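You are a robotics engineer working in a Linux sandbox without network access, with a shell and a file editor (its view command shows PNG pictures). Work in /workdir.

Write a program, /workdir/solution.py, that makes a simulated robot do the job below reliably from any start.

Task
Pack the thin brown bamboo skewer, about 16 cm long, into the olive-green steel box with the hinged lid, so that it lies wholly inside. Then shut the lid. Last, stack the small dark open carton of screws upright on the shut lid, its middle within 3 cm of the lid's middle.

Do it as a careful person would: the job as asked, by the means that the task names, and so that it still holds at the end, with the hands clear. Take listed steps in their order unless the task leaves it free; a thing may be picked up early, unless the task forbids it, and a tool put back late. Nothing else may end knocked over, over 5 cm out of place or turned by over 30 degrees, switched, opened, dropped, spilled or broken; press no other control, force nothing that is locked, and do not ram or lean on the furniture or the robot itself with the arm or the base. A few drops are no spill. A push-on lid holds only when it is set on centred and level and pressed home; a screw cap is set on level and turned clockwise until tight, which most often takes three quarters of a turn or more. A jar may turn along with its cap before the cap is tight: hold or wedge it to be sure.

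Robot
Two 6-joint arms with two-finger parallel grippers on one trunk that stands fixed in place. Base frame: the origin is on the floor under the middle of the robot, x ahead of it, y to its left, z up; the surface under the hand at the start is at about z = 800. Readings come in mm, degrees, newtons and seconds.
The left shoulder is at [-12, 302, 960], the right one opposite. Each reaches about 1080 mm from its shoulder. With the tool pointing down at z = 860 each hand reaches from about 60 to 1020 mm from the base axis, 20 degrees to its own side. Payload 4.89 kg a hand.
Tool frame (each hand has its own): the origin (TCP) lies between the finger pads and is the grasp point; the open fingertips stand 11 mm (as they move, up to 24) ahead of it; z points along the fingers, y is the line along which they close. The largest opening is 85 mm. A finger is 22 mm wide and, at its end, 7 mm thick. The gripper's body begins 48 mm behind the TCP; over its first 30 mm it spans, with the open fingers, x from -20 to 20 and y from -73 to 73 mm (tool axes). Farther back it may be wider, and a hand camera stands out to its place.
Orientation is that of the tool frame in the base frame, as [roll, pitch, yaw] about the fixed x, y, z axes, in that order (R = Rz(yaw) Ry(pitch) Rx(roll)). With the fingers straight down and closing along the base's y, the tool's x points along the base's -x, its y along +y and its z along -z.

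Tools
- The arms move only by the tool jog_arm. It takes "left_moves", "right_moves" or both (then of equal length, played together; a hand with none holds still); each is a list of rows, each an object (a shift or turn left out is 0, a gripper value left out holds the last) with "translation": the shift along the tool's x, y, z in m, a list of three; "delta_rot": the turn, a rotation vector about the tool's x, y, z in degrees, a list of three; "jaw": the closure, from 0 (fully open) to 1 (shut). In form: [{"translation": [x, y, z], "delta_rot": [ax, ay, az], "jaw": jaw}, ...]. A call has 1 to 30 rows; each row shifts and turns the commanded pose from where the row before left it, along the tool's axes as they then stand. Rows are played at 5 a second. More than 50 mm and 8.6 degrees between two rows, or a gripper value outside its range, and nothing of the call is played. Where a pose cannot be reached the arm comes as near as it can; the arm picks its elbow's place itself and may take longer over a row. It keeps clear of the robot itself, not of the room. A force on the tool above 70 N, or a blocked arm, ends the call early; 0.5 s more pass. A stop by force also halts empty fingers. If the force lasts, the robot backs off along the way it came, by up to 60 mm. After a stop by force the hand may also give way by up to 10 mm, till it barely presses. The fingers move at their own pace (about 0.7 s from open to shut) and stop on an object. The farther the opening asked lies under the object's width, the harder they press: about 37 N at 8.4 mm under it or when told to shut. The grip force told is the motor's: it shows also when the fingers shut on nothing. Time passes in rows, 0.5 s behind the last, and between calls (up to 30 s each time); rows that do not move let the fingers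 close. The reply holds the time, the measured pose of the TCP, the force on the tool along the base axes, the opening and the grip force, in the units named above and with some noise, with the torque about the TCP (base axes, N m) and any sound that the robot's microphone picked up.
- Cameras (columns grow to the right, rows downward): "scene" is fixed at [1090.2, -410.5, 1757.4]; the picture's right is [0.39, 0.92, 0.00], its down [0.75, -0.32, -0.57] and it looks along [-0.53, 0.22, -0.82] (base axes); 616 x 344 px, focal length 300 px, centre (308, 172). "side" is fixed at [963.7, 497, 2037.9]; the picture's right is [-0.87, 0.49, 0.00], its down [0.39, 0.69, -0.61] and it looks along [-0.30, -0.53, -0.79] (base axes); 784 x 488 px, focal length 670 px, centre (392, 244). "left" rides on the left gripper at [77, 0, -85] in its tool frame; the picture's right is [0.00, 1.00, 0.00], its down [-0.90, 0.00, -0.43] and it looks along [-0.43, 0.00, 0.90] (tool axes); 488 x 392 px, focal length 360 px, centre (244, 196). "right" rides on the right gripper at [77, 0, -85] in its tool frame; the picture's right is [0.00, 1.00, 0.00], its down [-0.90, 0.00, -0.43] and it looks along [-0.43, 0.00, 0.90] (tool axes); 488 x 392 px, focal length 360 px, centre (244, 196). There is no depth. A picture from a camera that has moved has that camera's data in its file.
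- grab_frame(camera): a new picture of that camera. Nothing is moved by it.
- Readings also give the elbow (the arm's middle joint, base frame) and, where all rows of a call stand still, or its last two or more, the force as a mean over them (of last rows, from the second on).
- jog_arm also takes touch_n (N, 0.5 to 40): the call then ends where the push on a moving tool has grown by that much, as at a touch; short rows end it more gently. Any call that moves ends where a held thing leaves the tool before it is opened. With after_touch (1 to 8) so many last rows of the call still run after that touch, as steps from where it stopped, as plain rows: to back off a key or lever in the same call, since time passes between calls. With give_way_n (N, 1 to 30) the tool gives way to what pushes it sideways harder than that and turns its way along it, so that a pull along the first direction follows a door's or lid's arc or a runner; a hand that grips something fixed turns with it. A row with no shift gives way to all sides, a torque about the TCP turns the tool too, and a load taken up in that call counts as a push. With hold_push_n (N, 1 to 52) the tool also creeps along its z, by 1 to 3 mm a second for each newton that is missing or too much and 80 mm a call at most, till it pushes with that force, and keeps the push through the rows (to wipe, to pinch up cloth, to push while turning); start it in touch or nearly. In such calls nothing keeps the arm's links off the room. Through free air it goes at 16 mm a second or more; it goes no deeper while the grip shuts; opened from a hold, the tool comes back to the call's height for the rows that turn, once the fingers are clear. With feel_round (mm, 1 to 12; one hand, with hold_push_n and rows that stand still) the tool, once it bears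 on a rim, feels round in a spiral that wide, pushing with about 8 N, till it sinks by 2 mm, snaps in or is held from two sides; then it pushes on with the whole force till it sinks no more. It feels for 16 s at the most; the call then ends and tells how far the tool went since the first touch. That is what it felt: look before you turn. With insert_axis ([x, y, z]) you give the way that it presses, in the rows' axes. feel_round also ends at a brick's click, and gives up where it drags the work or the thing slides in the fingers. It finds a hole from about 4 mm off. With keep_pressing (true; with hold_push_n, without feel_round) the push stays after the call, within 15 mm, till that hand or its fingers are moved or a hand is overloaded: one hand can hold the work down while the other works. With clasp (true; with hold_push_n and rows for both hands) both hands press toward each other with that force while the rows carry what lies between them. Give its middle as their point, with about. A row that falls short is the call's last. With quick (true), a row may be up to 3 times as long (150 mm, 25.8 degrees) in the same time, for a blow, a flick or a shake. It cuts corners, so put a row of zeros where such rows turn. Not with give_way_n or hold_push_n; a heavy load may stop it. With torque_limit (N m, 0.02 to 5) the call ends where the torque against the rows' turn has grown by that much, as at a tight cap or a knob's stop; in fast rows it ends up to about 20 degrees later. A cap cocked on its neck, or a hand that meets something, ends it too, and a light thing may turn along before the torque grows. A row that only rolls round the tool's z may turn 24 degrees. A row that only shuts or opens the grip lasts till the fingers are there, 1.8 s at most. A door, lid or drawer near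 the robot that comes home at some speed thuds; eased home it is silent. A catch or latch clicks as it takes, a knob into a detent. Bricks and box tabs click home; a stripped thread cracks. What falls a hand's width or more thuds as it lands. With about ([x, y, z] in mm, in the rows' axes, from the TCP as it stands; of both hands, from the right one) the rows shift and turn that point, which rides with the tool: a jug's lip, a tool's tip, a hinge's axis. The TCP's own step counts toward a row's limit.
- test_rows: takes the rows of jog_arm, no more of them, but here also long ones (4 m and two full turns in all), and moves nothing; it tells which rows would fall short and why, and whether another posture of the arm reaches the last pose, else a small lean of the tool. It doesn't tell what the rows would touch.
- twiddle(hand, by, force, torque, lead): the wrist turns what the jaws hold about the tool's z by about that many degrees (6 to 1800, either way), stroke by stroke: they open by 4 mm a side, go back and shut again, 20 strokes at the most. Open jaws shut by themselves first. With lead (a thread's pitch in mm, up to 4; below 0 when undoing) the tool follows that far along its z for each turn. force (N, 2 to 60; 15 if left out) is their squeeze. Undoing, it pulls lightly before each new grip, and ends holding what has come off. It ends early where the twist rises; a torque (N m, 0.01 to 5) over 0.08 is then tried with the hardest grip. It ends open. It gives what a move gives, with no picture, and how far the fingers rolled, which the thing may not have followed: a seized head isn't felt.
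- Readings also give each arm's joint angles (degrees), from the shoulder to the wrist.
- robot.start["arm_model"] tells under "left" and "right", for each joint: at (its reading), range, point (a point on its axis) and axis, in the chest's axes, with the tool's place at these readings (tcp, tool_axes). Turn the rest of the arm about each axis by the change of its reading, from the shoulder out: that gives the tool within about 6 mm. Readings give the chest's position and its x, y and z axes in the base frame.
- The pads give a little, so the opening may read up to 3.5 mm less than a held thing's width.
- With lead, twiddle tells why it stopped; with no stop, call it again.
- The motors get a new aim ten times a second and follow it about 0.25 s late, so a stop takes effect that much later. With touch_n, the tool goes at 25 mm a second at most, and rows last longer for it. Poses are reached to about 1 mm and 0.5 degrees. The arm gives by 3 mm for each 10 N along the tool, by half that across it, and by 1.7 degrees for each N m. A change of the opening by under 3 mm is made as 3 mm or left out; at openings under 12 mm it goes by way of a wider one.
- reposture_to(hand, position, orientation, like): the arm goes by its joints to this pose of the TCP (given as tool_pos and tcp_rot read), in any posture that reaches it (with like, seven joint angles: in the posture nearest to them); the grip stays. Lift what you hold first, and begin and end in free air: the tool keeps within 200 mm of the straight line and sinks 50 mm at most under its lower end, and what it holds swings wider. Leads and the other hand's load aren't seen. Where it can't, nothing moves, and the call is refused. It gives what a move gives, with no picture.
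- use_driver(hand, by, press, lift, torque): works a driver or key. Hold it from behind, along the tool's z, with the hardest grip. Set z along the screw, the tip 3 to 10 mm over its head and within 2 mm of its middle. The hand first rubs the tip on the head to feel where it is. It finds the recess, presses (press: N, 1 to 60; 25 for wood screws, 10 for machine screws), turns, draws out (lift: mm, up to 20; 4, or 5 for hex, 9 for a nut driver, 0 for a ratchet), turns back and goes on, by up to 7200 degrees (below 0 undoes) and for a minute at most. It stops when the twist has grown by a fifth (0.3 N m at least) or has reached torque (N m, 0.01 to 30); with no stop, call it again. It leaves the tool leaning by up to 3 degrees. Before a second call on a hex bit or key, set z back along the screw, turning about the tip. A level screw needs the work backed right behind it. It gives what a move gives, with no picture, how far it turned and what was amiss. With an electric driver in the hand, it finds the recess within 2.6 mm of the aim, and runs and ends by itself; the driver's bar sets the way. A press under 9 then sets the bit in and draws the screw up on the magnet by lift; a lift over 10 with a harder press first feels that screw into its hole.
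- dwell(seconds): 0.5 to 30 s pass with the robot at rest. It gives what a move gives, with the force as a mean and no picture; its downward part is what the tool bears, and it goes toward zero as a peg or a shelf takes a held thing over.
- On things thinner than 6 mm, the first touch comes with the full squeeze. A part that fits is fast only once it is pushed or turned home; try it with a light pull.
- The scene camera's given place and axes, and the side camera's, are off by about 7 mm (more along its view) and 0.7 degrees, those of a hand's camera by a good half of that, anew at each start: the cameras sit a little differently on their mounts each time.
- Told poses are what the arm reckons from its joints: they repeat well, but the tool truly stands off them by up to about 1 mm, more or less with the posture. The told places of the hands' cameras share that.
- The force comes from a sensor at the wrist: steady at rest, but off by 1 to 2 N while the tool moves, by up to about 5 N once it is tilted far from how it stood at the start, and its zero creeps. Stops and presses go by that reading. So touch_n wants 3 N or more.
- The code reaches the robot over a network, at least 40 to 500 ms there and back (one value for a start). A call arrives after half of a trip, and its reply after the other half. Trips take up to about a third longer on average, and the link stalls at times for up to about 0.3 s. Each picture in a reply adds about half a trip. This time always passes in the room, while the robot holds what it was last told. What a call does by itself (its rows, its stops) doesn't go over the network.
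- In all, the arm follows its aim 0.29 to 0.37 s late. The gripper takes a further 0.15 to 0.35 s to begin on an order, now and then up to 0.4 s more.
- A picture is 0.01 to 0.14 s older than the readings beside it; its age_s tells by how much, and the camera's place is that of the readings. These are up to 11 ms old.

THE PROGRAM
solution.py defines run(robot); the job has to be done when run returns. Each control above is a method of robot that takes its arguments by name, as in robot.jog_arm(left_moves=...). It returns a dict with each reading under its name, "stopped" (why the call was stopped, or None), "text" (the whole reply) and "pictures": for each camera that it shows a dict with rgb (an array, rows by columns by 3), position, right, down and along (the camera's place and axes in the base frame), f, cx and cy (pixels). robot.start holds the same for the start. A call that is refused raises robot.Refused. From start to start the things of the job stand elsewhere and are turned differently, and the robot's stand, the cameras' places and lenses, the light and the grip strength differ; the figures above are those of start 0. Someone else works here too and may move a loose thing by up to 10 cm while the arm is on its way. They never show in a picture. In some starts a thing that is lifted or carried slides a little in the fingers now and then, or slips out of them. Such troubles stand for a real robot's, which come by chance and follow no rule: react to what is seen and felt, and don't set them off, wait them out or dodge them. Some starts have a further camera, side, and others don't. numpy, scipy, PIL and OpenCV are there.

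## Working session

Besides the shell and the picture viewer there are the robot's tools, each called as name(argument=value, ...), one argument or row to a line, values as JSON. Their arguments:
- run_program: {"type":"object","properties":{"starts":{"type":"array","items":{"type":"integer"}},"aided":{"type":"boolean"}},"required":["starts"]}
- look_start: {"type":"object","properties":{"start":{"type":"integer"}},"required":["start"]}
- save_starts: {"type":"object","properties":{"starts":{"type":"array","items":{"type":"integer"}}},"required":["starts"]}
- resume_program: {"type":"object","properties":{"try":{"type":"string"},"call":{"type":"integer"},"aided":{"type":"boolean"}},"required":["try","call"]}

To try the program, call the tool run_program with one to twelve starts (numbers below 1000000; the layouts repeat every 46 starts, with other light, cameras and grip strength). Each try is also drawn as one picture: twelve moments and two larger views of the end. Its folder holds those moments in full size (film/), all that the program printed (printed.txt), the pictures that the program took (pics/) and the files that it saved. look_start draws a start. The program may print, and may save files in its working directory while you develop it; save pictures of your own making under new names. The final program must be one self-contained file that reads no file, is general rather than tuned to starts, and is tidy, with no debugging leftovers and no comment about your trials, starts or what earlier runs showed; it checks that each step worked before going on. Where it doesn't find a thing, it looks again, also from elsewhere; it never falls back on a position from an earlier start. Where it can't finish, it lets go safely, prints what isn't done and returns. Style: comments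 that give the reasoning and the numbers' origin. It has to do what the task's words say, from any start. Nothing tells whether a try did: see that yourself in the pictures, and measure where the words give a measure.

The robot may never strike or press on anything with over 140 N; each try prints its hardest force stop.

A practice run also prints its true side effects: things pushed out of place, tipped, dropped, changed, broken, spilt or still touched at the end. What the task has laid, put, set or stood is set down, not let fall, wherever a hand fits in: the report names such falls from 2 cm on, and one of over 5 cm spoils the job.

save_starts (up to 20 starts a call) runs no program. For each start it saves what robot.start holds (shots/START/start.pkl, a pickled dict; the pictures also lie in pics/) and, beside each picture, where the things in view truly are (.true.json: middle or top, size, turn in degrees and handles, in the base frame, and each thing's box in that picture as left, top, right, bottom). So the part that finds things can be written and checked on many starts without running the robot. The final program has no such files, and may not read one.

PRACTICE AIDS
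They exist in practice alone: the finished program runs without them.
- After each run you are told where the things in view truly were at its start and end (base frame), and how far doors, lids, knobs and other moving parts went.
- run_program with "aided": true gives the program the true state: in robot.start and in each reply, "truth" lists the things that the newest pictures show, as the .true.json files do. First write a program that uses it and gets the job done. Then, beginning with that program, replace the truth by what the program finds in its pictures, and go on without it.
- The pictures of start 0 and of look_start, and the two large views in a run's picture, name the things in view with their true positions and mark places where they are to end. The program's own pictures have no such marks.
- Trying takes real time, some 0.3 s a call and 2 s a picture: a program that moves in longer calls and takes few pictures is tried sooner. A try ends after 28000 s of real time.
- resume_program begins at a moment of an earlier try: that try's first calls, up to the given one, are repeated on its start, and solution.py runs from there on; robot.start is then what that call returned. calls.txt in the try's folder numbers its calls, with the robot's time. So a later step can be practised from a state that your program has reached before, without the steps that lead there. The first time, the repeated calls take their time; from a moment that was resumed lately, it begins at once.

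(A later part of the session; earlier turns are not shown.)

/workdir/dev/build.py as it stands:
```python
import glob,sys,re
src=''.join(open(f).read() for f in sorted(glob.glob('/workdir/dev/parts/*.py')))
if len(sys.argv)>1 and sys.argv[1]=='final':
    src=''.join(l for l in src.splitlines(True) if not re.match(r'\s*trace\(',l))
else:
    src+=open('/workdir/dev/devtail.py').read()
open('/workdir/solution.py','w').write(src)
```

run_program(
  starts=[2001,3117,4250,5333,6479,7502,8688,9741,10836,11925,12064,13190],
)

```text
start 2001: the program ran to its end; ended at 154 s after 65 calls; force stops 0; side effects: none; picture: runs/038_start2001/film.png
truly, at the start (base frame, mm): long bamboo skewer middle [896.0, -134.0, 802.0], turned -51.0 degrees; steel battery box middle [486.0, 340.0, 842.0], turned 14.0 degrees; battery box lid middle [465.0, 420.0, 949.0], turned to 105.0 degrees (shut 0.0, open 105.0); box of wood screws middle [451.0, -102.0, 826.0], turned -90.0 degrees
truly, at the end (base frame, mm): long bamboo skewer middle [485.0, 342.0, 806.0], turned 16.0 degrees; steel battery box middle [486.0, 340.0, 842.0], turned 15.0 degrees; battery box lid middle [486.0, 338.0, 890.0], turned to -0.0 degrees (shut 0.0, open 105.0); box of wood screws middle [485.0, 357.0, 917.0], turned 14.0 degrees; anticlockwise spare propeller middle [430.0, -560.0, 803.0], turned -96.0 degrees; clockwise spare propeller middle [490.0, -560.0, 803.0], turned -78.0 degrees; marker pen middle [430.0, 760.0, 809.0], turned -80.0 degrees
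truly, parts that move: battery box lid turns from 0 (shut) to 105 (open) degrees: 105 at the start, -0 to 105 on the way, -0 at the end; arming switch slides from 0 (shut) to 10 (open) mm: 0 at the start, 0 to 0 on the way, 0 at the end; pitch stick turns from -26 (shut) to 26 (open) degrees: 0 at the start, 0 to 0 on the way, 0 at the end; beeper switch slides from 0 (shut) to 10 (open) mm: 0 at the start, 0 to 0 on the way, 0 at the end; radio power switch slides from 0 (shut) to 10 (open) mm: 0 at the start, 0 to 0 on the way, 0 at the end; throttle stick turns from -26 (shut) to 26 (open) degrees: -26 at the start, -26 to -26 on the way, -26 at the end; front left motor turns from 0 (shut) to 360 (open) degrees: -0 at the start, -0 to -0 on the way, -0 at the end; flight camera turns from 0 (shut) to 50 (open) degrees: 17 at the start, 17 to 17 on the way, 17 at the end
Done: the skewer is packed, the lid shut and the carton stacked on it.

start 3117: the program ran to its end; ended at 168 s after 82 calls; force stops 0; side effects: none; picture: runs/038_start3117/film.png
truly, at the start (base frame, mm): long bamboo skewer middle [896.0, -84.0, 802.0], turned -51.0 degrees; steel battery box middle [550.0, 49.0, 842.0], turned -177.0 degrees; battery box lid middle [554.0, -34.0, 949.0], turned to 105.0 degrees (shut 0.0, open 105.0); box of wood screws middle [579.0, -213.0, 826.0], turned -90.0 degrees
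truly, at the end (base frame, mm): long bamboo skewer middle [546.0, 49.0, 806.0], turned 4.0 degrees; steel battery box middle [549.0, 50.0, 842.0], turned -177.0 degrees; battery box lid middle [549.0, 52.0, 890.0], turned to -0.0 degrees (shut 0.0, open 105.0); box of wood screws middle [551.0, 31.0, 917.0], turned -177.0 degrees; anticlockwise spare propeller middle [430.0, -510.0, 803.0], turned -96.0 degrees; clockwise spare propeller middle [490.0, -510.0, 803.0], turned -78.0 degrees
truly, parts that move: battery box lid turns from 0 (shut) to 105 (open) degrees: 105 at the start, -0 to 105 on the way, -0 at the end; front left motor turns from 0 (shut) to 360 (open) degrees: -0 at the start, -0 to -0 on the way, -0 at the end; flight camera turns from 0 (shut) to 50 (open) degrees: 17 at the start, 17 to 17 on the way, 17 at the end; arming switch slides from 0 (shut) to 10 (open) mm: 0 at the start, 0 to 0 on the way, 0 at the end; pitch stick turns from -26 (shut) to 26 (open) degrees: 0 at the start, 0 to 0 on the way, 0 at the end
Setback: what the hand held has slipped out.
Done: the skewer is packed, the lid shut and the carton stacked on it.

start 4250: the program ran to its end; ended at 166 s after 73 calls; force stops 0; side effects: none; picture: runs/038_start4250/film.png
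truly, at the start (base frame, mm): long bamboo skewer middle [846.0, -84.0, 802.0], turned -51.0 degrees; steel battery box middle [423.0, 328.0, 842.0], turned -134.0 degrees; battery box lid middle [482.0, 270.0, 949.0], turned to 105.0 degrees (shut 0.0, open 105.0); box of wood screws middle [503.0, -346.0, 826.0], turned -90.0 degrees; arming switch middle [629.0, 470.0, 840.0], slid to 0.0 (shut 0.0, open 10.0); pitch stick middle [673.0, 467.0, 851.0], turned to 0.0 degrees (shut -26.0, open 26.0); beeper switch middle [629.0, 560.0, 840.0], slid to 0.0 (shut 0.0, open 10.0); throttle stick middle [664.0, 553.0, 849.0], turned to -26.0 degrees (shut -26.0, open 26.0); radio power switch middle [677.0, 515.0, 840.0], slid to 0.0 (shut 0.0, open 10.0); radio transmitter middle [669.0, 510.0, 818.0], turned -90.0 degrees
truly, at the end (base frame, mm): long bamboo skewer middle [422.0, 328.0, 806.0], turned 47.0 degrees; steel battery box middle [422.0, 327.0, 842.0], turned -134.0 degrees; battery box lid middle [421.0, 329.0, 890.0], turned to -0.0 degrees (shut 0.0, open 105.0); box of wood screws middle [437.0, 315.0, 917.0], turned 45.0 degrees; anticlockwise spare propeller middle [380.0, -510.0, 803.0], turned -96.0 degrees; clockwise spare propeller middle [440.0, -510.0, 803.0], turned -78.0 degrees; purple battery plug middle [540.0, -639.0, 804.0], turned 0.0 degrees
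truly, parts that move: battery box lid turns from 0 (shut) to 105 (open) degrees: 105 at the start, -0 to 105 on the way, -0 at the end; arming switch slides from 0 (shut) to 10 (open) mm: 0 at the start, 0 to 0 on the way, 0 at the end; pitch stick turns from -26 (shut) to 26 (open) degrees: 0 at the start, 0 to 0 on the way, 0 at the end; beeper switch slides from 0 (shut) to 10 (open) mm: 0 at the start, 0 to 0 on the way, 0 at the end; throttle stick turns from -26 (shut) to 26 (open) degrees: -26 at the start, -26 to -26 on the way, -26 at the end; radio power switch slides from 0 (shut) to 10 (open) mm: 0 at the start, 0 to 0 on the way, 0 at the end; front left motor turns from 0 (shut) to 360 (open) degrees: -0 at the start, -0 to -0 on the way, -0 at the end; rear left motor turns from 0 (shut) to 360 (open) degrees: 0 at the start, 0 to 0 on the way, 0 at the end
Done: the skewer is packed, the lid shut and the carton stacked on it.

start 5333: the program ran to its end; ended at 194 s after 80 calls; force stops 0; side effects: none; picture: runs/038_start5333/film.png
truly, at the start (base frame, mm): long bamboo skewer middle [896.0, -134.0, 802.0], turned -51.0 degrees; steel battery box middle [441.0, 111.0, 842.0], turned 91.0 degrees; battery box lid middle [358.0, 110.0, 949.0], turned to 105.0 degrees (shut 0.0, open 105.0); box of wood screws middle [561.0, 73.0, 826.0], turned -90.0 degrees
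truly, at the end (base frame, mm): long bamboo skewer middle [442.0, 114.0, 806.0], turned -88.0 degrees; steel battery box middle [441.0, 112.0, 842.0], turned 91.0 degrees; battery box lid middle [444.0, 112.0, 890.0], turned to -0.0 degrees (shut 0.0, open 105.0); box of wood screws middle [422.0, 115.0, 917.0], turned 91.0 degrees; anticlockwise spare propeller middle [430.0, -560.0, 803.0], turned -96.0 degrees; clockwise spare propeller middle [490.0, -560.0, 803.0], turned -78.0 degrees; marker pen middle [430.0, 760.0, 809.0], turned -80.0 degrees
truly, parts that move: battery box lid turns from 0 (shut) to 105 (open) degrees: 105 at the start, -0 to 105 on the way, -0 at the end; front left motor turns from 0 (shut) to 360 (open) degrees: -0 at the start, -0 to -0 on the way, -0 at the end; radio power switch slides from 0 (shut) to 10 (open) mm: 0 at the start, 0 to 0 on the way, 0 at the end; throttle stick turns from -26 (shut) to 26 (open) degrees: -26 at the start, -26 to -26 on the way, -26 at the end; flight camera turns from 0 (shut) to 50 (open) degrees: 17 at the start, 17 to 17 on the way, 17 at the end; quadcopter battery connector turns from -10 (shut) to 60 (open) degrees: -0 at the start, -0 to -0 on the way, -0 at the end
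Done: the skewer is packed, the lid shut and the carton stacked on it.

start 6479: the program ran to its end; ended at 150 s after 63 calls; force stops 0; side effects: none; picture: runs/038_start6479/film.png
truly, at the start (base frame, mm): long bamboo skewer middle [846.0, -34.0, 802.0], turned -51.0 degrees; steel battery box middle [485.0, 169.0, 842.0], turned -93.0 degrees; battery box lid middle [568.0, 165.0, 949.0], turned to 105.0 degrees (shut 0.0, open 105.0); box of wood screws middle [412.0, -43.0, 826.0], turned -90.0 degrees; flight battery middle [635.0, 300.0, 814.0], turned -90.0 degrees; pitch stick middle [673.0, 517.0, 851.0], turned to 0.0 degrees (shut -26.0, open 26.0); arming switch middle [629.0, 520.0, 840.0], slid to 0.0 (shut 0.0, open 10.0); red lead of the blue battery middle [646.0, 225.0, 804.0]; black lead of the blue battery middle [656.0, 225.0, 803.0]; blue battery plug middle [635.0, 172.0, 804.0], turned 0.0 degrees; flight camera middle [818.0, 307.0, 842.0], turned to 17.0 degrees (shut 0.0, open 50.0); radio power switch middle [677.0, 565.0, 840.0], slid to 0.0 (shut 0.0, open 10.0); throttle stick middle [664.0, 603.0, 849.0], turned to -26.0 degrees (shut -26.0, open 26.0); radio transmitter middle [669.0, 560.0, 818.0], turned -90.0 degrees; front left propeller middle [809.0, 207.0, 835.0], turned -90.0 degrees; beeper switch middle [629.0, 610.0, 840.0], slid to 0.0 (shut 0.0, open 10.0)
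truly, at the end (base frame, mm): long bamboo skewer middle [488.0, 168.0, 806.0], turned 86.0 degrees; steel battery box middle [486.0, 169.0, 842.0], turned -93.0 degrees; battery box lid middle [483.0, 169.0, 890.0], turned to -0.0 degrees (shut 0.0, open 105.0); box of wood screws middle [504.0, 166.0, 917.0], turned 88.0 degrees; purple battery plug middle [540.0, -588.0, 804.0], turned 0.0 degrees
truly, parts that move: battery box lid turns from 0 (shut) to 105 (open) degrees: 105 at the start, -0 to 105 on the way, -0 at the end; pitch stick turns from -26 (shut) to 26 (open) degrees: 0 at the start, 0 to 0 on the way, 0 at the end; arming switch slides from 0 (shut) to 10 (open) mm: 0 at the start, 0 to 0 on the way, 0 at the end; flight camera turns from 0 (shut) to 50 (open) degrees: 17 at the start, 17 to 17 on the way, 17 at the end; radio power switch slides from 0 (shut) to 10 (open) mm: 0 at the start, 0 to 0 on the way, 0 at the end; throttle stick turns from -26 (shut) to 26 (open) degrees: -26 at the start, -26 to -26 on the way, -26 at the end; beeper switch slides from 0 (shut) to 10 (open) mm: 0 at the start, 0 to 0 on the way, 0 at the end; front left motor turns from 0 (shut) to 360 (open) degrees: -0 at the start, -0 to -0 on the way, -0 at the end
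Done: the skewer is packed, the lid shut and the carton stacked on it.

start 7502: the program ran to its end; ended at 140 s after 65 calls; force stops 0; side effects: none; picture: runs/038_start7502/film.png
truly, at the start (base frame, mm): long bamboo skewer middle [896.0, -34.0, 802.0], turned -51.0 degrees; steel battery box middle [527.0, 446.0, 842.0], turned 93.0 degrees; battery box lid middle [444.0, 442.0, 949.0], turned to 105.0 degrees (shut 0.0, open 105.0); box of wood screws middle [530.0, -146.0, 826.0], turned -90.0 degrees
truly, at the end (base frame, mm): long bamboo skewer middle [528.0, 445.0, 806.0], turned -88.0 degrees; steel battery box middle [529.0, 445.0, 842.0], turned 93.0 degrees; battery box lid middle [531.0, 446.0, 890.0], turned to -0.0 degrees (shut 0.0, open 105.0); box of wood screws middle [512.0, 446.0, 917.0], turned -87.0 degrees
truly, parts that move: battery box lid turns from 0 (shut) to 105 (open) degrees: 105 at the start, -0 to 105 on the way, -0 at the end; arming switch slides from 0 (shut) to 10 (open) mm: 0 at the start, 0 to 0 on the way, 0 at the end; pitch stick turns from -26 (shut) to 26 (open) degrees: 0 at the start, 0 to 0 on the way, 0 at the end; beeper switch slides from 0 (shut) to 10 (open) mm: 0 at the start, 0 to 0 on the way, 0 at the end; radio power switch slides from 0 (shut) to 10 (open) mm: 0 at the start, 0 to 0 on the way, 0 at the end; throttle stick turns from -26 (shut) to 26 (open) degrees: -26 at the start, -26 to -26 on the way, -26 at the end; front left motor turns from 0 (shut) to 360 (open) degrees: -0 at the start, -0 to -0 on the way, -0 at the end; rear left motor turns from 0 (shut) to 360 (open) degrees: 0 at the start, 0 to 0 on the way, 0 at the end
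Done: the skewer is packed, the lid shut and the carton stacked on it.

start 8688: the program ran to its end; ended at 283 s after 114 calls; force stops 0; side effects: none; picture: runs/038_start8688/film.png
truly, at the start (base frame, mm): long bamboo skewer middle [846.0, -84.0, 802.0], turned -51.0 degrees; steel battery box middle [507.0, 491.0, 842.0], turned 88.0 degrees; battery box lid middle [424.0, 494.0, 949.0], turned to 105.0 degrees (shut 0.0, open 105.0); box of wood screws middle [535.0, 83.0, 826.0], turned -90.0 degrees; clockwise spare propeller middle [440.0, -510.0, 803.0], turned -78.0 degrees; flight battery middle [540.0, -510.0, 814.0], turned -90.0 degrees; anticlockwise spare propeller middle [380.0, -510.0, 803.0], turned -96.0 degrees; red lead of the purple battery middle [551.0, -585.0, 804.0]; flight battery middle [640.0, -510.0, 814.0], turned -90.0 degrees; black lead of the purple battery middle [561.0, -585.0, 803.0]
truly, at the end (base frame, mm): long bamboo skewer middle [506.0, 488.0, 806.0], turned 88.0 degrees; steel battery box middle [507.0, 490.0, 842.0], turned 88.0 degrees; battery box lid middle [509.0, 490.0, 890.0], turned to -0.0 degrees (shut 0.0, open 105.0); box of wood screws middle [491.0, 490.0, 917.0], turned 88.0 degrees; anticlockwise spare propeller middle [380.0, -510.0, 803.0], turned -96.0 degrees; clockwise spare propeller middle [440.0, -510.0, 803.0], turned -78.0 degrees; purple battery plug middle [540.0, -639.0, 804.0], turned 0.0 degrees
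truly, parts that move: battery box lid turns from 0 (shut) to 105 (open) degrees: 105 at the start, -0 to 105 on the way, -0 at the end; arming switch slides from 0 (shut) to 10 (open) mm: 0 at the start, 0 to 0 on the way, 0 at the end; beeper switch slides from 0 (shut) to 10 (open) mm: 0 at the start, 0 to 0 on the way, 0 at the end; pitch stick turns from -26 (shut) to 26 (open) degrees: 0 at the start, 0 to 0 on the way, 0 at the end; throttle stick turns from -26 (shut) to 26 (open) degrees: -26 at the start, -26 to -26 on the way, -26 at the end; radio power switch slides from 0 (shut) to 10 (open) mm: 0 at the start, 0 to 0 on the way, 0 at the end; front left motor turns from 0 (shut) to 360 (open) degrees: -0 at the start, -0 to -0 on the way, -0 at the end; rear left motor turns from 0 (shut) to 360 (open) degrees: 0 at the start, 0 to 0 on the way, 0 at the end
Setback: what the hand held has slipped out.
Setback: what the hand held has slipped out.
Setback: what the hand held has slipped out.
Done: the skewer is packed, the lid shut and the carton stacked on it.

start 9741: the program ran to its end; ended at 161 s after 67 calls; force stops 0; side effects: none; picture: runs/038_start9741/film.png
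truly, at the start (base frame, mm): long bamboo skewer middle [896.0, -84.0, 802.0], turned -51.0 degrees; steel battery box middle [550.0, 49.0, 842.0], turned -177.0 degrees; battery box lid middle [554.0, -34.0, 949.0], turned to 105.0 degrees (shut 0.0, open 105.0); box of wood screws middle [579.0, -213.0, 826.0], turned -90.0 degrees
truly, at the end (base frame, mm): long bamboo skewer middle [547.0, 50.0, 806.0], turned 5.0 degrees; steel battery box middle [550.0, 50.0, 842.0], turned -176.0 degrees; battery box lid middle [550.0, 52.0, 890.0], turned to -0.0 degrees (shut 0.0, open 105.0); box of wood screws middle [550.0, 33.0, 917.0], turned 4.0 degrees; anticlockwise spare propeller middle [430.0, -510.0, 803.0], turned -96.0 degrees; clockwise spare propeller middle [490.0, -510.0, 803.0], turned -78.0 degrees
truly, parts that move: battery box lid turns from 0 (shut) to 105 (open) degrees: 105 at the start, -0 to 105 on the way, -0 at the end; front left motor turns from 0 (shut) to 360 (open) degrees: -0 at the start, -0 to -0 on the way, -0 at the end; flight camera turns from 0 (shut) to 50 (open) degrees: 17 at the start, 17 to 17 on the way, 17 at the end; arming switch slides from 0 (shut) to 10 (open) mm: 0 at the start, 0 to 0 on the way, 0 at the end; pitch stick turns from -26 (shut) to 26 (open) degrees: 0 at the start, 0 to 0 on the way, 0 at the end
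Done: the skewer is packed, the lid shut and the carton stacked on it.

start 10836: the simulator could not run this start; take another

start 11925: the program ran to its end; ended at 131 s after 63 calls; force stops 0; side effects: none; picture: runs/038_start11925/film.png
truly, at the start (base frame, mm): long bamboo skewer middle [896.0, -34.0, 802.0], turned -51.0 degrees; steel battery box middle [517.0, -33.0, 842.0], turned 30.0 degrees; battery box lid middle [475.0, 39.0, 949.0], turned to 105.0 degrees (shut 0.0, open 105.0); box of wood screws middle [421.0, -277.0, 826.0], turned -90.0 degrees
truly, at the end (base frame, mm): long bamboo skewer middle [517.0, -33.0, 806.0], turned 30.0 degrees; steel battery box middle [516.0, -33.0, 842.0], turned 31.0 degrees; battery box lid middle [517.0, -34.0, 890.0], turned to -0.0 degrees (shut 0.0, open 105.0); box of wood screws middle [507.0, -17.0, 917.0], turned 31.0 degrees
truly, parts that move: battery box lid turns from 0 (shut) to 105 (open) degrees: 105 at the start, -0 to 105 on the way, -0 at the end; front left motor turns from 0 (shut) to 360 (open) degrees: -0 at the start, -0 to -0 on the way, -0 at the end; rear left motor turns from 0 (shut) to 360 (open) degrees: 0 at the start, 0 to 0 on the way, 0 at the end
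Done: the skewer is packed, the lid shut and the carton stacked on it.

start 12064: the program ran to its end; ended at 142 s after 66 calls; force stops 0; side effects: none; picture: runs/038_start12064/film.png
truly, at the start (base frame, mm): long bamboo skewer middle [846.0, -134.0, 802.0], turned -51.0 degrees; steel battery box middle [491.0, 32.0, 842.0], turned -179.0 degrees; battery box lid middle [492.0, -51.0, 949.0], turned to 105.0 degrees (shut 0.0, open 105.0); box of wood screws middle [446.0, -270.0, 826.0], turned -90.0 degrees
truly, at the end (base frame, mm): long bamboo skewer middle [491.0, 28.0, 806.0], turned 1.0 degrees; steel battery box middle [490.0, 29.0, 842.0], turned -178.0 degrees; battery box lid middle [490.0, 32.0, 890.0], turned to -0.0 degrees (shut 0.0, open 105.0); box of wood screws middle [488.0, 10.0, 917.0], turned 1.0 degrees; anticlockwise spare propeller middle [380.0, -560.0, 803.0], turned -96.0 degrees; clockwise spare propeller middle [440.0, -560.0, 803.0], turned -78.0 degrees; marker pen middle [380.0, 760.0, 809.0], turned -80.0 degrees; flight battery middle [540.0, -560.0, 814.0], turned -90.0 degrees; stubby screwdriver middle [510.0, 720.0, 816.0], turned -110.0 degrees
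truly, parts that move: battery box lid turns from 0 (shut) to 105 (open) degrees: 105 at the start, -0 to 105 on the way, -0 at the end; front left motor turns from 0 (shut) to 360 (open) degrees: -0 at the start, -0 to -0 on the way, -0 at the end; rear left motor turns from 0 (shut) to 360 (open) degrees: 0 at the start, 0 to 0 on the way, 0 at the end; flight camera turns from 0 (shut) to 50 (open) degrees: 17 at the start, 17 to 17 on the way, 17 at the end; arming switch slides from 0 (shut) to 10 (open) mm: 0 at the start, 0 to 0 on the way, 0 at the end; pitch stick turns from -26 (shut) to 26 (open) degrees: 0 at the start, 0 to 0 on the way, 0 at the end
Done: the skewer is packed, the lid shut and the carton stacked on it.

start 13190: the program ran to its end; ended at 173 s after 78 calls; force stops 0; side effects: none; picture: runs/038_start13190/film.png
truly, at the start (base frame, mm): long bamboo skewer middle [846.0, -84.0, 802.0], turned -51.0 degrees; steel battery box middle [492.0, 63.0, 842.0], turned 90.0 degrees; battery box lid middle [409.0, 63.0, 949.0], turned to 105.0 degrees (shut 0.0, open 105.0); box of wood screws middle [459.0, -241.0, 826.0], turned -90.0 degrees
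truly, at the end (base frame, mm): long bamboo skewer middle [493.0, 64.0, 806.0], turned -89.0 degrees; steel battery box middle [493.0, 64.0, 842.0], turned 91.0 degrees; battery box lid middle [495.0, 64.0, 890.0], turned to -0.0 degrees (shut 0.0, open 105.0); box of wood screws middle [475.0, 64.0, 917.0], turned 91.0 degrees; anticlockwise spare propeller middle [380.0, -510.0, 803.0], turned -96.0 degrees; clockwise spare propeller middle [440.0, -510.0, 803.0], turned -78.0 degrees; purple battery plug middle [540.0, -639.0, 804.0], turned 0.0 degrees
truly, parts that move: battery box lid turns from 0 (shut) to 105 (open) degrees: 105 at the start, -0 to 105 on the way, -0 at the end; front left motor turns from 0 (shut) to 360 (open) degrees: -0 at the start, -0 to -0 on the way, -0 at the end; rear left motor turns from 0 (shut) to 360 (open) degrees: 0 at the start, 0 to 0 on the way, 0 at the end; flight camera turns from 0 (shut) to 50 (open) degrees: 17 at the start, 17 to 17 on the way, 17 at the end; arming switch slides from 0 (shut) to 10 (open) mm: 0 at the start, 0 to 0 on the way, 0 at the end; pitch stick turns from -26 (shut) to 26 (open) degrees: 0 at the start, 0 to 0 on the way, 0 at the end
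Setback: what the hand held has slipped out.
Done: the skewer is packed, the lid shut and the carton stacked on it.
```

View /workdir/runs/038_start8688/film.png

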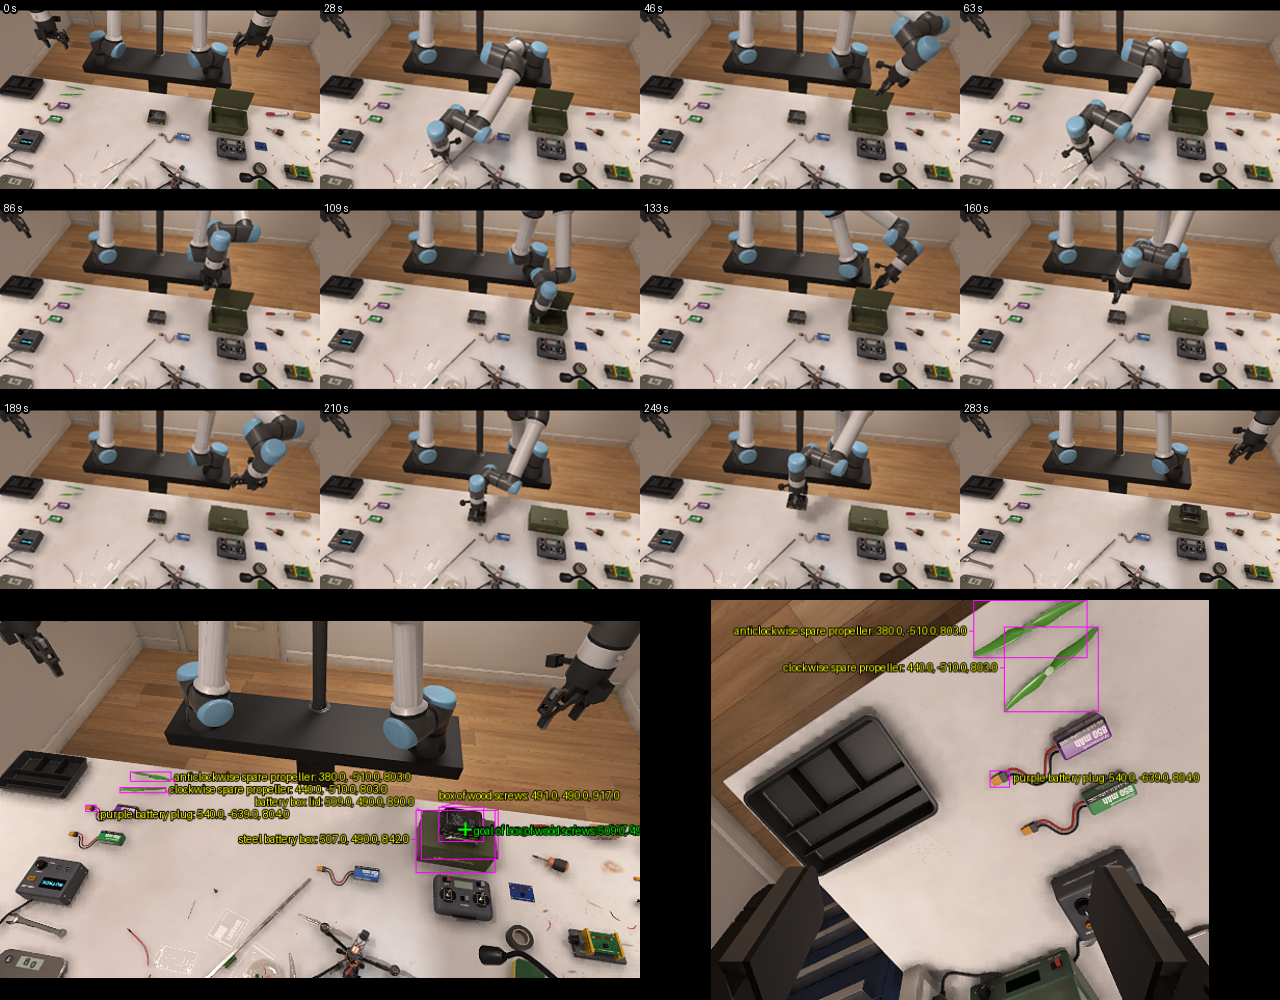

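```bash
cd /workdir/runs; for s in 3117 8688 13190; do echo $s; ls 038_start$s | tr '\n' ' '; cat 038_start$s/printed.txt; ls 038_start$s/pics | grep -c png; done
```

```text
3117
calls.txt film film.png pics printed.txt solution.py Setback: what the hand held has slipped out.
Done: the skewer is packed, the lid shut and the carton stacked on it.
19
8688
calls.txt film film.png pics printed.txt solution.py Setback: what the hand held has slipped out.
Setback: what the hand held has slipped out.
Setback: what the hand held has slipped out.
Done: the skewer is packed, the lid shut and the carton stacked on it.
25
13190
calls.txt film film.png pics printed.txt solution.py Setback: what the hand held has slipped out.
Done: the skewer is packed, the lid shut and the carton stacked on it.
19
```

run_program(
  starts=[23000,23047,23094,23143,23190,23237,23312,23359,23410,23459,23480,23550],
)

```text
start 23000: the program ran to its end; ended at 154 s after 77 calls; force stops 0; side effects: none; picture: runs/039_start23000/film.png
truly, at the start (base frame, mm): long bamboo skewer middle [946.0, -134.0, 802.0], turned -51.0 degrees; steel battery box middle [526.0, -63.0, 842.0], turned 159.0 degrees; battery box lid middle [496.0, -141.0, 949.0], turned to 105.0 degrees (shut 0.0, open 105.0); box of wood screws middle [487.0, -240.0, 826.0], turned -90.0 degrees; anticlockwise spare propeller middle [480.0, -560.0, 803.0], turned -96.0 degrees; clockwise spare propeller middle [540.0, -560.0, 803.0], turned -78.0 degrees; flight battery middle [640.0, -560.0, 814.0], turned -90.0 degrees
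truly, at the end (base frame, mm): long bamboo skewer middle [524.0, -62.0, 806.0], turned -20.0 degrees; steel battery box middle [524.0, -62.0, 842.0], turned 160.0 degrees; battery box lid middle [525.0, -60.0, 890.0], turned to -0.0 degrees (shut 0.0, open 105.0); box of wood screws middle [515.0, -77.0, 917.0], turned -20.0 degrees; anticlockwise spare propeller middle [480.0, -560.0, 803.0], turned -96.0 degrees; marker pen middle [480.0, 760.0, 809.0], turned -80.0 degrees
truly, parts that move: battery box lid turns from 0 (shut) to 105 (open) degrees: 105 at the start, -0 to 105 on the way, -0 at the end; front left motor turns from 0 (shut) to 360 (open) degrees: -0 at the start, -0 to -0 on the way, -0 at the end; rear left motor turns from 0 (shut) to 360 (open) degrees: 0 at the start, 0 to 0 on the way, 0 at the end
Done: the skewer is packed, the lid shut and the carton stacked on it.

start 23047: the program ran to its end; ended at 139 s after 65 calls; force stops 0; side effects: none; picture: runs/039_start23047/film.png
truly, at the start (base frame, mm): long bamboo skewer middle [896.0, -134.0, 802.0], turned -51.0 degrees; steel battery box middle [466.0, 106.0, 842.0], turned 122.0 degrees; battery box lid middle [396.0, 62.0, 949.0], turned to 105.0 degrees (shut 0.0, open 105.0); box of wood screws middle [508.0, -159.0, 826.0], turned -90.0 degrees; arming switch middle [679.0, 420.0, 840.0], slid to 0.0 (shut 0.0, open 10.0); pitch stick middle [723.0, 417.0, 851.0], turned to 0.0 degrees (shut -26.0, open 26.0); flight battery middle [685.0, 200.0, 814.0], turned -90.0 degrees; beeper switch middle [679.0, 510.0, 840.0], slid to 0.0 (shut 0.0, open 10.0); radio power switch middle [727.0, 465.0, 840.0], slid to 0.0 (shut 0.0, open 10.0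); throttle stick middle [714.0, 503.0, 849.0], turned to -26.0 degrees (shut -26.0, open 26.0); radio transmitter middle [719.0, 460.0, 818.0], turned -90.0 degrees; red lead of the blue battery middle [696.0, 124.0, 804.0]
truly, at the end (base frame, mm): long bamboo skewer middle [469.0, 112.0, 806.0], turned -57.0 degrees; steel battery box middle [468.0, 110.0, 842.0], turned 123.0 degrees; battery box lid middle [470.0, 112.0, 890.0], turned to -0.0 degrees (shut 0.0, open 105.0); box of wood screws middle [455.0, 103.0, 917.0], turned -57.0 degrees; anticlockwise spare propeller middle [430.0, -560.0, 803.0], turned -96.0 degrees; clockwise spare propeller middle [490.0, -560.0, 803.0], turned -78.0 degrees; marker pen middle [430.0, 760.0, 809.0], turned -80.0 degrees
truly, parts that move: battery box lid turns from 0 (shut) to 105 (open) degrees: 105 at the start, -0 to 105 on the way, -0 at the end; arming switch slides from 0 (shut) to 10 (open) mm: 0 at the start, 0 to 0 on the way, 0 at the end; pitch stick turns from -26 (shut) to 26 (open) degrees: 0 at the start, 0 to 0 on the way, 0 at the end; beeper switch slides from 0 (shut) to 10 (open) mm: 0 at the start, 0 to 0 on the way, 0 at the end; radio power switch slides from 0 (shut) to 10 (open) mm: 0 at the start, 0 to 0 on the way, 0 at the end; throttle stick turns from -26 (shut) to 26 (open) degrees: -26 at the start, -26 to -26 on the way, -26 at the end; front left motor turns from 0 (shut) to 360 (open) degrees: -0 at the start, -0 to -0 on the way, -0 at the end; flight camera turns from 0 (shut) to 50 (open) degrees: 17 at the start, 17 to 17 on the way, 17 at the end
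Done: the skewer is packed, the lid shut and the carton stacked on it.

start 23094: the program ran to its end; ended at 135 s after 63 calls; force stops 0; side effects: none; picture: runs/039_start23094/film.png
truly, at the start (base frame, mm): long bamboo skewer middle [896.0, -134.0, 802.0], turned -51.0 degrees; steel battery box middle [445.0, 48.0, 842.0], turned 104.0 degrees; battery box lid middle [364.0, 29.0, 949.0], turned to 105.0 degrees (shut 0.0, open 105.0); box of wood screws middle [434.0, -147.0, 826.0], turned -90.0 degrees
truly, at the end (base frame, mm): long bamboo skewer middle [499.0, 65.0, 806.0], turned -75.0 degrees; steel battery box middle [448.0, 49.0, 842.0], turned 104.0 degrees; battery box lid middle [450.0, 50.0, 890.0], turned to -0.0 degrees (shut 0.0, open 105.0); box of wood screws middle [430.0, 47.0, 917.0], turned -76.0 degrees; anticlockwise spare propeller middle [430.0, -560.0, 803.0], turned -96.0 degrees; clockwise spare propeller middle [490.0, -560.0, 803.0], turned -78.0 degrees; marker pen middle [430.0, 760.0, 809.0], turned -80.0 degrees
truly, parts that move: battery box lid turns from 0 (shut) to 105 (open) degrees: 105 at the start, -0 to 105 on the way, -0 at the end; front left motor turns from 0 (shut) to 360 (open) degrees: -0 at the start, -0 to -0 on the way, -0 at the end; flight camera turns from 0 (shut) to 50 (open) degrees: 17 at the start, 17 to 17 on the way, 17 at the end
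Done: the skewer is packed, the lid shut and the carton stacked on it.

start 23143: the program ran to its end; ended at 188 s after 84 calls; force stops 0; side effects: none; picture: runs/039_start23143/film.png
truly, at the start (base frame, mm): long bamboo skewer middle [846.0, -34.0, 802.0], turned -51.0 degrees; steel battery box middle [472.0, 473.0, 842.0], turned -88.0 degrees; battery box lid middle [555.0, 476.0, 949.0], turned to 105.0 degrees (shut 0.0, open 105.0); box of wood screws middle [415.0, -244.0, 826.0], turned -90.0 degrees; blue battery plug middle [635.0, 171.0, 804.0], turned 0.0 degrees
truly, at the end (base frame, mm): long bamboo skewer middle [469.0, 477.0, 806.0], turned -88.0 degrees; steel battery box middle [469.0, 473.0, 842.0], turned -87.0 degrees; battery box lid middle [467.0, 473.0, 890.0], turned to -0.0 degrees (shut 0.0, open 105.0); box of wood screws middle [487.0, 472.0, 917.0], turned 93.0 degrees
truly, parts that move: battery box lid turns from 0 (shut) to 105 (open) degrees: 105 at the start, -0 to 105 on the way, -0 at the end; pitch stick turns from -26 (shut) to 26 (open) degrees: 0 at the start, 0 to 0 on the way, 0 at the end; front left motor turns from 0 (shut) to 360 (open) degrees: -0 at the start, -0 to -0 on the way, -0 at the end; rear left motor turns from 0 (shut) to 360 (open) degrees: 0 at the start, 0 to 0 on the way, 0 at the end; throttle stick turns from -26 (shut) to 26 (open) degrees: -26 at the start, -26 to -26 on the way, -26 at the end; radio power switch slides from 0 (shut) to 10 (open) mm: 0 at the start, 0 to 0 on the way, 0 at the end; board holder thumbscrew turns from 0 (shut) to 300 (open) degrees: 300 at the start, 300 to 300 on the way, 300 at the end; flight camera turns from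 0 (shut) to 50 (open) degrees: 17 at the start, 17 to 17 on the way, 17 at the end
Setback: what the hand held has slipped out.
Done: the skewer is packed, the lid shut and the carton stacked on it.

start 23190: the program ran to its end; ended at 204 s after 88 calls; force stops 0; side effects: none; picture: runs/039_start23190/film.png
truly, at the start (base frame, mm): long bamboo skewer middle [946.0, -84.0, 802.0], turned -51.0 degrees; steel battery box middle [561.0, 180.0, 842.0], turned -100.0 degrees; battery box lid middle [643.0, 166.0, 949.0], turned to 105.0 degrees (shut 0.0, open 105.0); box of wood screws middle [584.0, -231.0, 826.0], turned -90.0 degrees
truly, at the end (base frame, mm): long bamboo skewer middle [561.0, 178.0, 806.0], turned 81.0 degrees; steel battery box middle [561.0, 181.0, 842.0], turned -99.0 degrees; battery box lid middle [558.0, 181.0, 890.0], turned to -0.0 degrees (shut 0.0, open 105.0); box of wood screws middle [578.0, 176.0, 917.0], turned 81.0 degrees; anticlockwise spare propeller middle [480.0, -510.0, 803.0], turned -96.0 degrees
truly, parts that move: battery box lid turns from 0 (shut) to 105 (open) degrees: 105 at the start, -0 to 105 on the way, -0 at the end; arming switch slides from 0 (shut) to 10 (open) mm: 0 at the start, 0 to 0 on the way, 0 at the end; front left motor turns from 0 (shut) to 360 (open) degrees: -0 at the start, -0 to -0 on the way, -0 at the end; rear left motor turns from 0 (shut) to 360 (open) degrees: 0 at the start, 0 to 0 on the way, 0 at the end; flight camera turns from 0 (shut) to 50 (open) degrees: 17 at the start, 17 to 17 on the way, 17 at the end; pitch stick turns from -26 (shut) to 26 (open) degrees: 0 at the start, 0 to 0 on the way, 0 at the end; quadcopter battery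 connector turns from -10 (shut) to 60 (open) degrees: -0 at the start, -0 to -0 on the way, -0 at the end; front right motor turns from 0 (shut) to 360 (open) degrees: -0 at the start, -0 to -0 on the way, -0 at the end
Done: the skewer is packed, the lid shut and the carton stacked on it.

start 23237: the program ran to its end; ended at 209 s after 93 calls; force stops 0; side effects: none; picture: runs/039_start23237/film.png
truly, at the start (base frame, mm): long bamboo skewer middle [946.0, -84.0, 802.0], turned -51.0 degrees; steel battery box middle [601.0, 36.0, 842.0], turned 64.0 degrees; battery box lid middle [527.0, 73.0, 949.0], turned to 105.0 degrees (shut 0.0, open 105.0); box of wood screws middle [618.0, -205.0, 826.0], turned -90.0 degrees; flight battery middle [735.0, 250.0, 814.0], turned -90.0 degrees; blue battery plug middle [735.0, 122.0, 804.0], turned 0.0 degrees; red lead of the blue battery middle [746.0, 175.0, 804.0]
truly, at the end (base frame, mm): long bamboo skewer middle [601.0, 36.0, 806.0], turned 64.0 degrees; steel battery box middle [602.0, 37.0, 842.0], turned 64.0 degrees; battery box lid middle [604.0, 36.0, 890.0], turned to -0.0 degrees (shut 0.0, open 105.0); box of wood screws middle [588.0, 47.0, 917.0], turned -117.0 degrees; anticlockwise spare propeller middle [480.0, -510.0, 803.0], turned -96.0 degrees
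truly, parts that move: battery box lid turns from 0 (shut) to 105 (open) degrees: 105 at the start, -0 to 105 on the way, -0 at the end; front left motor turns from 0 (shut) to 360 (open) degrees: -0 at the start, -0 to -0 on the way, -0 at the end; rear left motor turns from 0 (shut) to 360 (open) degrees: 0 at the start, 0 to 0 on the way, 0 at the end; flight camera turns from 0 (shut) to 50 (open) degrees: 17 at the start, 17 to 17 on the way, 17 at the end; quadcopter battery connector turns from -10 (shut) to 60 (open) degrees: -0 at the start, -0 to -0 on the way, -0 at the end
Setback: no arm can bring the skewer to the box.
Setback: what the hand held has slipped out.
Done: the skewer is packed, the lid shut and the carton stacked on it.

start 23312: the program ran to its end; ended at 149 s after 69 calls; force stops 0; side effects: none; picture: runs/039_start23312/film.png
truly, at the start (base frame, mm): long bamboo skewer middle [896.0, -84.0, 802.0], turned -51.0 degrees; steel battery box middle [505.0, 56.0, 842.0], turned 161.0 degrees; battery box lid middle [478.0, -23.0, 949.0], turned to 105.0 degrees (shut 0.0, open 105.0); box of wood screws middle [475.0, -207.0, 826.0], turned -90.0 degrees; flight battery middle [590.0, -510.0, 814.0], turned -90.0 degrees; flight battery middle [690.0, -510.0, 814.0], turned -90.0 degrees; clockwise spare propeller middle [490.0, -510.0, 803.0], turned -78.0 degrees; anticlockwise spare propeller middle [430.0, -510.0, 803.0], turned -96.0 degrees
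truly, at the end (base frame, mm): long bamboo skewer middle [503.0, 58.0, 806.0], turned -19.0 degrees; steel battery box middle [504.0, 57.0, 842.0], turned 161.0 degrees; battery box lid middle [505.0, 59.0, 890.0], turned to -0.0 degrees (shut 0.0, open 105.0); box of wood screws middle [496.0, 40.0, 917.0], turned -20.0 degrees; anticlockwise spare propeller middle [430.0, -510.0, 803.0], turned -96.0 degrees; clockwise spare propeller middle [490.0, -510.0, 803.0], turned -78.0 degrees
truly, parts that move: battery box lid turns from 0 (shut) to 105 (open) degrees: 105 at the start, -0 to 105 on the way, -0 at the end; front left motor turns from 0 (shut) to 360 (open) degrees: -0 at the start, -0 to -0 on the way, -0 at the end; flight camera turns from 0 (shut) to 50 (open) degrees: 17 at the start, 17 to 17 on the way, 17 at the end; charger mode dial turns from 0 (shut) to 120 (open) degrees: 120 at the start, 120 to 120 on the way, 120 at the end; charger end key slides from 0 (shut) to 2 (open) mm: -0 at the start, -0 to -0 on the way, -0 at the end; charger go key slides from 0 (shut) to 2 (open) mm: -0 at the start, -0 to -0 on the way, -0 at the end
Done: the skewer is packed, the lid shut and the carton stacked on it.

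start 23359: the program ran to its end; ended at 142 s after 70 calls; force stops 0; side effects: none; picture: runs/039_start23359/film.png
truly, at the start (base frame, mm): long bamboo skewer middle [846.0, -134.0, 802.0], turned -51.0 degrees; steel battery box middle [464.0, 172.0, 842.0], turned -151.0 degrees; battery box lid middle [504.0, 99.0, 949.0], turned to 105.0 degrees (shut 0.0, open 105.0); box of wood screws middle [375.0, 1.0, 826.0], turned -90.0 degrees; arming switch middle [629.0, 420.0, 840.0], slid to 0.0 (shut 0.0, open 10.0); pitch stick middle [673.0, 417.0, 851.0], turned to 0.0 degrees (shut -26.0, open 26.0); beeper switch middle [629.0, 510.0, 840.0], slid to 0.0 (shut 0.0, open 10.0); throttle stick middle [664.0, 503.0, 849.0], turned to -26.0 degrees (shut -26.0, open 26.0); radio power switch middle [677.0, 465.0, 840.0], slid to 0.0 (shut 0.0, open 10.0); radio transmitter middle [669.0, 460.0, 818.0], turned -90.0 degrees; blue battery plug middle [635.0, 71.0, 804.0], turned 0.0 degrees
truly, at the end (base frame, mm): long bamboo skewer middle [466.0, 164.0, 806.0], turned 30.0 degrees; steel battery box middle [464.0, 169.0, 842.0], turned -150.0 degrees; battery box lid middle [463.0, 171.0, 890.0], turned to -0.0 degrees (shut 0.0, open 105.0); box of wood screws middle [470.0, 152.0, 917.0], turned 30.0 degrees; anticlockwise spare propeller middle [380.0, -560.0, 803.0], turned -96.0 degrees; clockwise spare propeller middle [440.0, -560.0, 803.0], turned -78.0 degrees; marker pen middle [380.0, 760.0, 809.0], turned -80.0 degrees; flight battery middle [540.0, -560.0, 814.0], turned -90.0 degrees; stubby screwdriver middle [510.0, 720.0, 816.0], turned -110.0 degrees
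truly, parts that move: battery box lid turns from 0 (shut) to 105 (open) degrees: 105 at the start, -0 to 105 on the way, -0 at the end; arming switch slides from 0 (shut) to 10 (open) mm: 0 at the start, 0 to 0 on the way, 0 at the end; pitch stick turns from -26 (shut) to 26 (open) degrees: 0 at the start, 0 to 0 on the way, 0 at the end; beeper switch slides from 0 (shut) to 10 (open) mm: 0 at the start, 0 to 0 on the way, 0 at the end; throttle stick turns from -26 (shut) to 26 (open) degrees: -26 at the start, -26 to -26 on the way, -26 at the end; radio power switch slides from 0 (shut) to 10 (open) mm: 0 at the start, 0 to 0 on the way, 0 at the end; front left motor turns from 0 (shut) to 360 (open) degrees: -0 at the start, -0 to -0 on the way, -0 at the end; rear left motor turns from 0 (shut) to 360 (open) degrees: 0 at the start, 0 to 0 on the way, 0 at the end
Done: the skewer is packed, the lid shut and the carton stacked on it.

start 23410: the program ran to its end; ended at 251 s after 108 calls; force stops 0; side effects: none; picture: runs/039_start23410/film.png
truly, at the start (base frame, mm): long bamboo skewer middle [946.0, -84.0, 802.0], turned -51.0 degrees; steel battery box middle [610.0, 320.0, 842.0], turned -79.0 degrees; battery box lid middle [692.0, 336.0, 949.0], turned to 105.0 degrees (shut 0.0, open 105.0); box of wood screws middle [514.0, -113.0, 826.0], turned -90.0 degrees; anticlockwise spare propeller middle [480.0, -510.0, 803.0], turned -96.0 degrees; clockwise spare propeller middle [540.0, -510.0, 803.0], turned -78.0 degrees; flight battery middle [640.0, -510.0, 814.0], turned -90.0 degrees
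truly, at the end (base frame, mm): long bamboo skewer middle [608.0, 322.0, 806.0], turned -78.0 degrees; steel battery box middle [608.0, 320.0, 842.0], turned -78.0 degrees; battery box lid middle [606.0, 319.0, 890.0], turned to -0.0 degrees (shut 0.0, open 105.0); box of wood screws middle [625.0, 320.0, 917.0], turned 103.0 degrees; anticlockwise spare propeller middle [480.0, -510.0, 803.0], turned -96.0 degrees
truly, parts that move: battery box lid turns from 0 (shut) to 105 (open) degrees: 105 at the start, -0 to 105 on the way, -0 at the end; arming switch slides from 0 (shut) to 10 (open) mm: 0 at the start, 0 to 0 on the way, 0 at the end; radio power switch slides from 0 (shut) to 10 (open) mm: 0 at the start, 0 to 0 on the way, 0 at the end; flight camera turns from 0 (shut) to 50 (open) degrees: 17 at the start, 17 to 17 on the way, 17 at the end; beeper switch slides from 0 (shut) to 10 (open) mm: 0 at the start, 0 to 0 on the way, 0 at the end; front left motor turns from 0 (shut) to 360 (open) degrees: -0 at the start, -0 to -0 on the way, -0 at the end; tape lock slides from 0 (shut) to 5 (open) mm: 0 at the start, 0 to 0 on the way, 0 at the end; pitch stick turns from -26 (shut) to 26 (open) degrees: 0 at the start, 0 to 0 on the way, 0 at the end
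Setback: what the hand held has slipped out.
Setback: what the hand held has slipped out.
Done: the skewer is packed, the lid shut and the carton stacked on it.

start 23459: the program ran to its end; ended at 169 s after 79 calls; force stops 0; side effects: none; picture: runs/039_start23459/film.png
truly, at the start (base frame, mm): long bamboo skewer middle [846.0, -84.0, 802.0], turned -51.0 degrees; steel battery box middle [476.0, 387.0, 842.0], turned -87.0 degrees; battery box lid middle [559.0, 391.0, 949.0], turned to 105.0 degrees (shut 0.0, open 105.0); box of wood screws middle [363.0, -209.0, 826.0], turned -90.0 degrees; arming switch middle [629.0, 470.0, 840.0], slid to 0.0 (shut 0.0, open 10.0)
truly, at the end (base frame, mm): long bamboo skewer middle [476.0, 387.0, 806.0], turned 93.0 degrees; steel battery box middle [477.0, 387.0, 842.0], turned -87.0 degrees; battery box lid middle [474.0, 387.0, 890.0], turned to -0.0 degrees (shut 0.0, open 105.0); box of wood screws middle [495.0, 388.0, 917.0], turned -87.0 degrees; anticlockwise spare propeller middle [380.0, -510.0, 803.0], turned -96.0 degrees; clockwise spare propeller middle [440.0, -510.0, 803.0], turned -78.0 degrees; purple battery plug middle [540.0, -639.0, 804.0], turned 0.0 degrees
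truly, parts that move: battery box lid turns from 0 (shut) to 105 (open) degrees: 105 at the start, -0 to 105 on the way, -0 at the end; arming switch slides from 0 (shut) to 10 (open) mm: 0 at the start, 0 to 0 on the way, 0 at the end; pitch stick turns from -26 (shut) to 26 (open) degrees: 0 at the start, 0 to 0 on the way, 0 at the end; beeper switch slides from 0 (shut) to 10 (open) mm: 0 at the start, 0 to 0 on the way, 0 at the end; radio power switch slides from 0 (shut) to 10 (open) mm: 0 at the start, 0 to 0 on the way, 0 at the end; throttle stick turns from -26 (shut) to 26 (open) degrees: -26 at the start, -26 to -26 on the way, -26 at the end; front left motor turns from 0 (shut) to 360 (open) degrees: -0 at the start, -0 to -0 on the way, -0 at the end; rear left motor turns from 0 (shut) to 360 (open) degrees: 0 at the start, 0 to 0 on the way, 0 at the end
Setback: what the hand held has slipped out.
Done: the skewer is packed, the lid shut and the carton stacked on it.

start 23480: the program ran to its end; ended at 204 s after 87 calls; force stops 0; side effects: none; picture: runs/039_start23480/film.png
truly, at the start (base frame, mm): long bamboo skewer middle [946.0, -84.0, 802.0], turned -51.0 degrees; steel battery box middle [635.0, -91.0, 842.0], turned -118.0 degrees; battery box lid middle [709.0, -130.0, 949.0], turned to 105.0 degrees (shut 0.0, open 105.0); box of wood screws middle [631.0, -304.0, 826.0], turned -90.0 degrees; anticlockwise spare propeller middle [480.0, -510.0, 803.0], turned -96.0 degrees; clockwise spare propeller middle [540.0, -510.0, 803.0], turned -78.0 degrees; flight battery middle [640.0, -510.0, 814.0], turned -90.0 degrees
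truly, at the end (base frame, mm): long bamboo skewer middle [633.0, -91.0, 806.0], turned 63.0 degrees; steel battery box middle [633.0, -90.0, 842.0], turned -117.0 degrees; battery box lid middle [631.0, -89.0, 890.0], turned to -0.0 degrees (shut 0.0, open 105.0); box of wood screws middle [649.0, -99.0, 917.0], turned 62.0 degrees; anticlockwise spare propeller middle [480.0, -510.0, 803.0], turned -96.0 degrees
truly, parts that move: battery box lid turns from 0 (shut) to 105 (open) degrees: 105 at the start, -0 to 105 on the way, -0 at the end; front left motor turns from 0 (shut) to 360 (open) degrees: -0 at the start, -0 to -0 on the way, -0 at the end; rear left motor turns from 0 (shut) to 360 (open) degrees: 0 at the start, 0 to 0 on the way, 0 at the end; flight camera turns from 0 (shut) to 50 (open) degrees: 17 at the start, 17 to 17 on the way, 17 at the end; pitch stick turns from -26 (shut) to 26 (open) degrees: 0 at the start, 0 to 0 on the way, 0 at the end; charger mode dial turns from 0 (shut) to 120 (open) degrees: 120 at the start, 120 to 120 on the way, 120 at the end
Done: the skewer is packed, the lid shut and the carton stacked on it.

start 23550: the program ran to its end; ended at 235 s after 87 calls; force stops 0; side effects: none; picture: runs/039_start23550/film.png
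truly, at the start (base frame, mm): long bamboo skewer middle [946.0, -84.0, 802.0], turned -51.0 degrees; steel battery box middle [611.0, -122.0, 842.0], turned -103.0 degrees; battery box lid middle [692.0, -140.0, 949.0], turned to 105.0 degrees (shut 0.0, open 105.0); box of wood screws middle [506.0, -361.0, 826.0], turned -90.0 degrees
truly, at the end (base frame, mm): long bamboo skewer middle [610.0, -121.0, 806.0], turned -102.0 degrees; steel battery box middle [610.0, -121.0, 842.0], turned -102.0 degrees; battery box lid middle [608.0, -120.0, 890.0], turned to -0.0 degrees (shut 0.0, open 105.0); box of wood screws middle [629.0, -124.0, 917.0], turned 78.0 degrees; anticlockwise spare propeller middle [480.0, -510.0, 803.0], turned -96.0 degrees
truly, parts that move: battery box lid turns from 0 (shut) to 105 (open) degrees: 105 at the start, -0 to 105 on the way, -0 at the end; front left motor turns from 0 (shut) to 360 (open) degrees: -0 at the start, -0 to -0 on the way, -0 at the end; rear left motor turns from 0 (shut) to 360 (open) degrees: 0 at the start, 0 to 0 on the way, 0 at the end; flight camera turns from 0 (shut) to 50 (open) degrees: 17 at the start, 17 to 17 on the way, 17 at the end; pitch stick turns from -26 (shut) to 26 (open) degrees: 0 at the start, 0 to 0 on the way, 0 at the end; throttle stick turns from -26 (shut) to 26 (open) degrees: -26 at the start, -26 to -26 on the way, -26 at the end
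Done: the skewer is packed, the lid shut and the carton stacked on it.
```

```bash
cd /workdir/dev; python3 build.py
```

```text
(no output)
```

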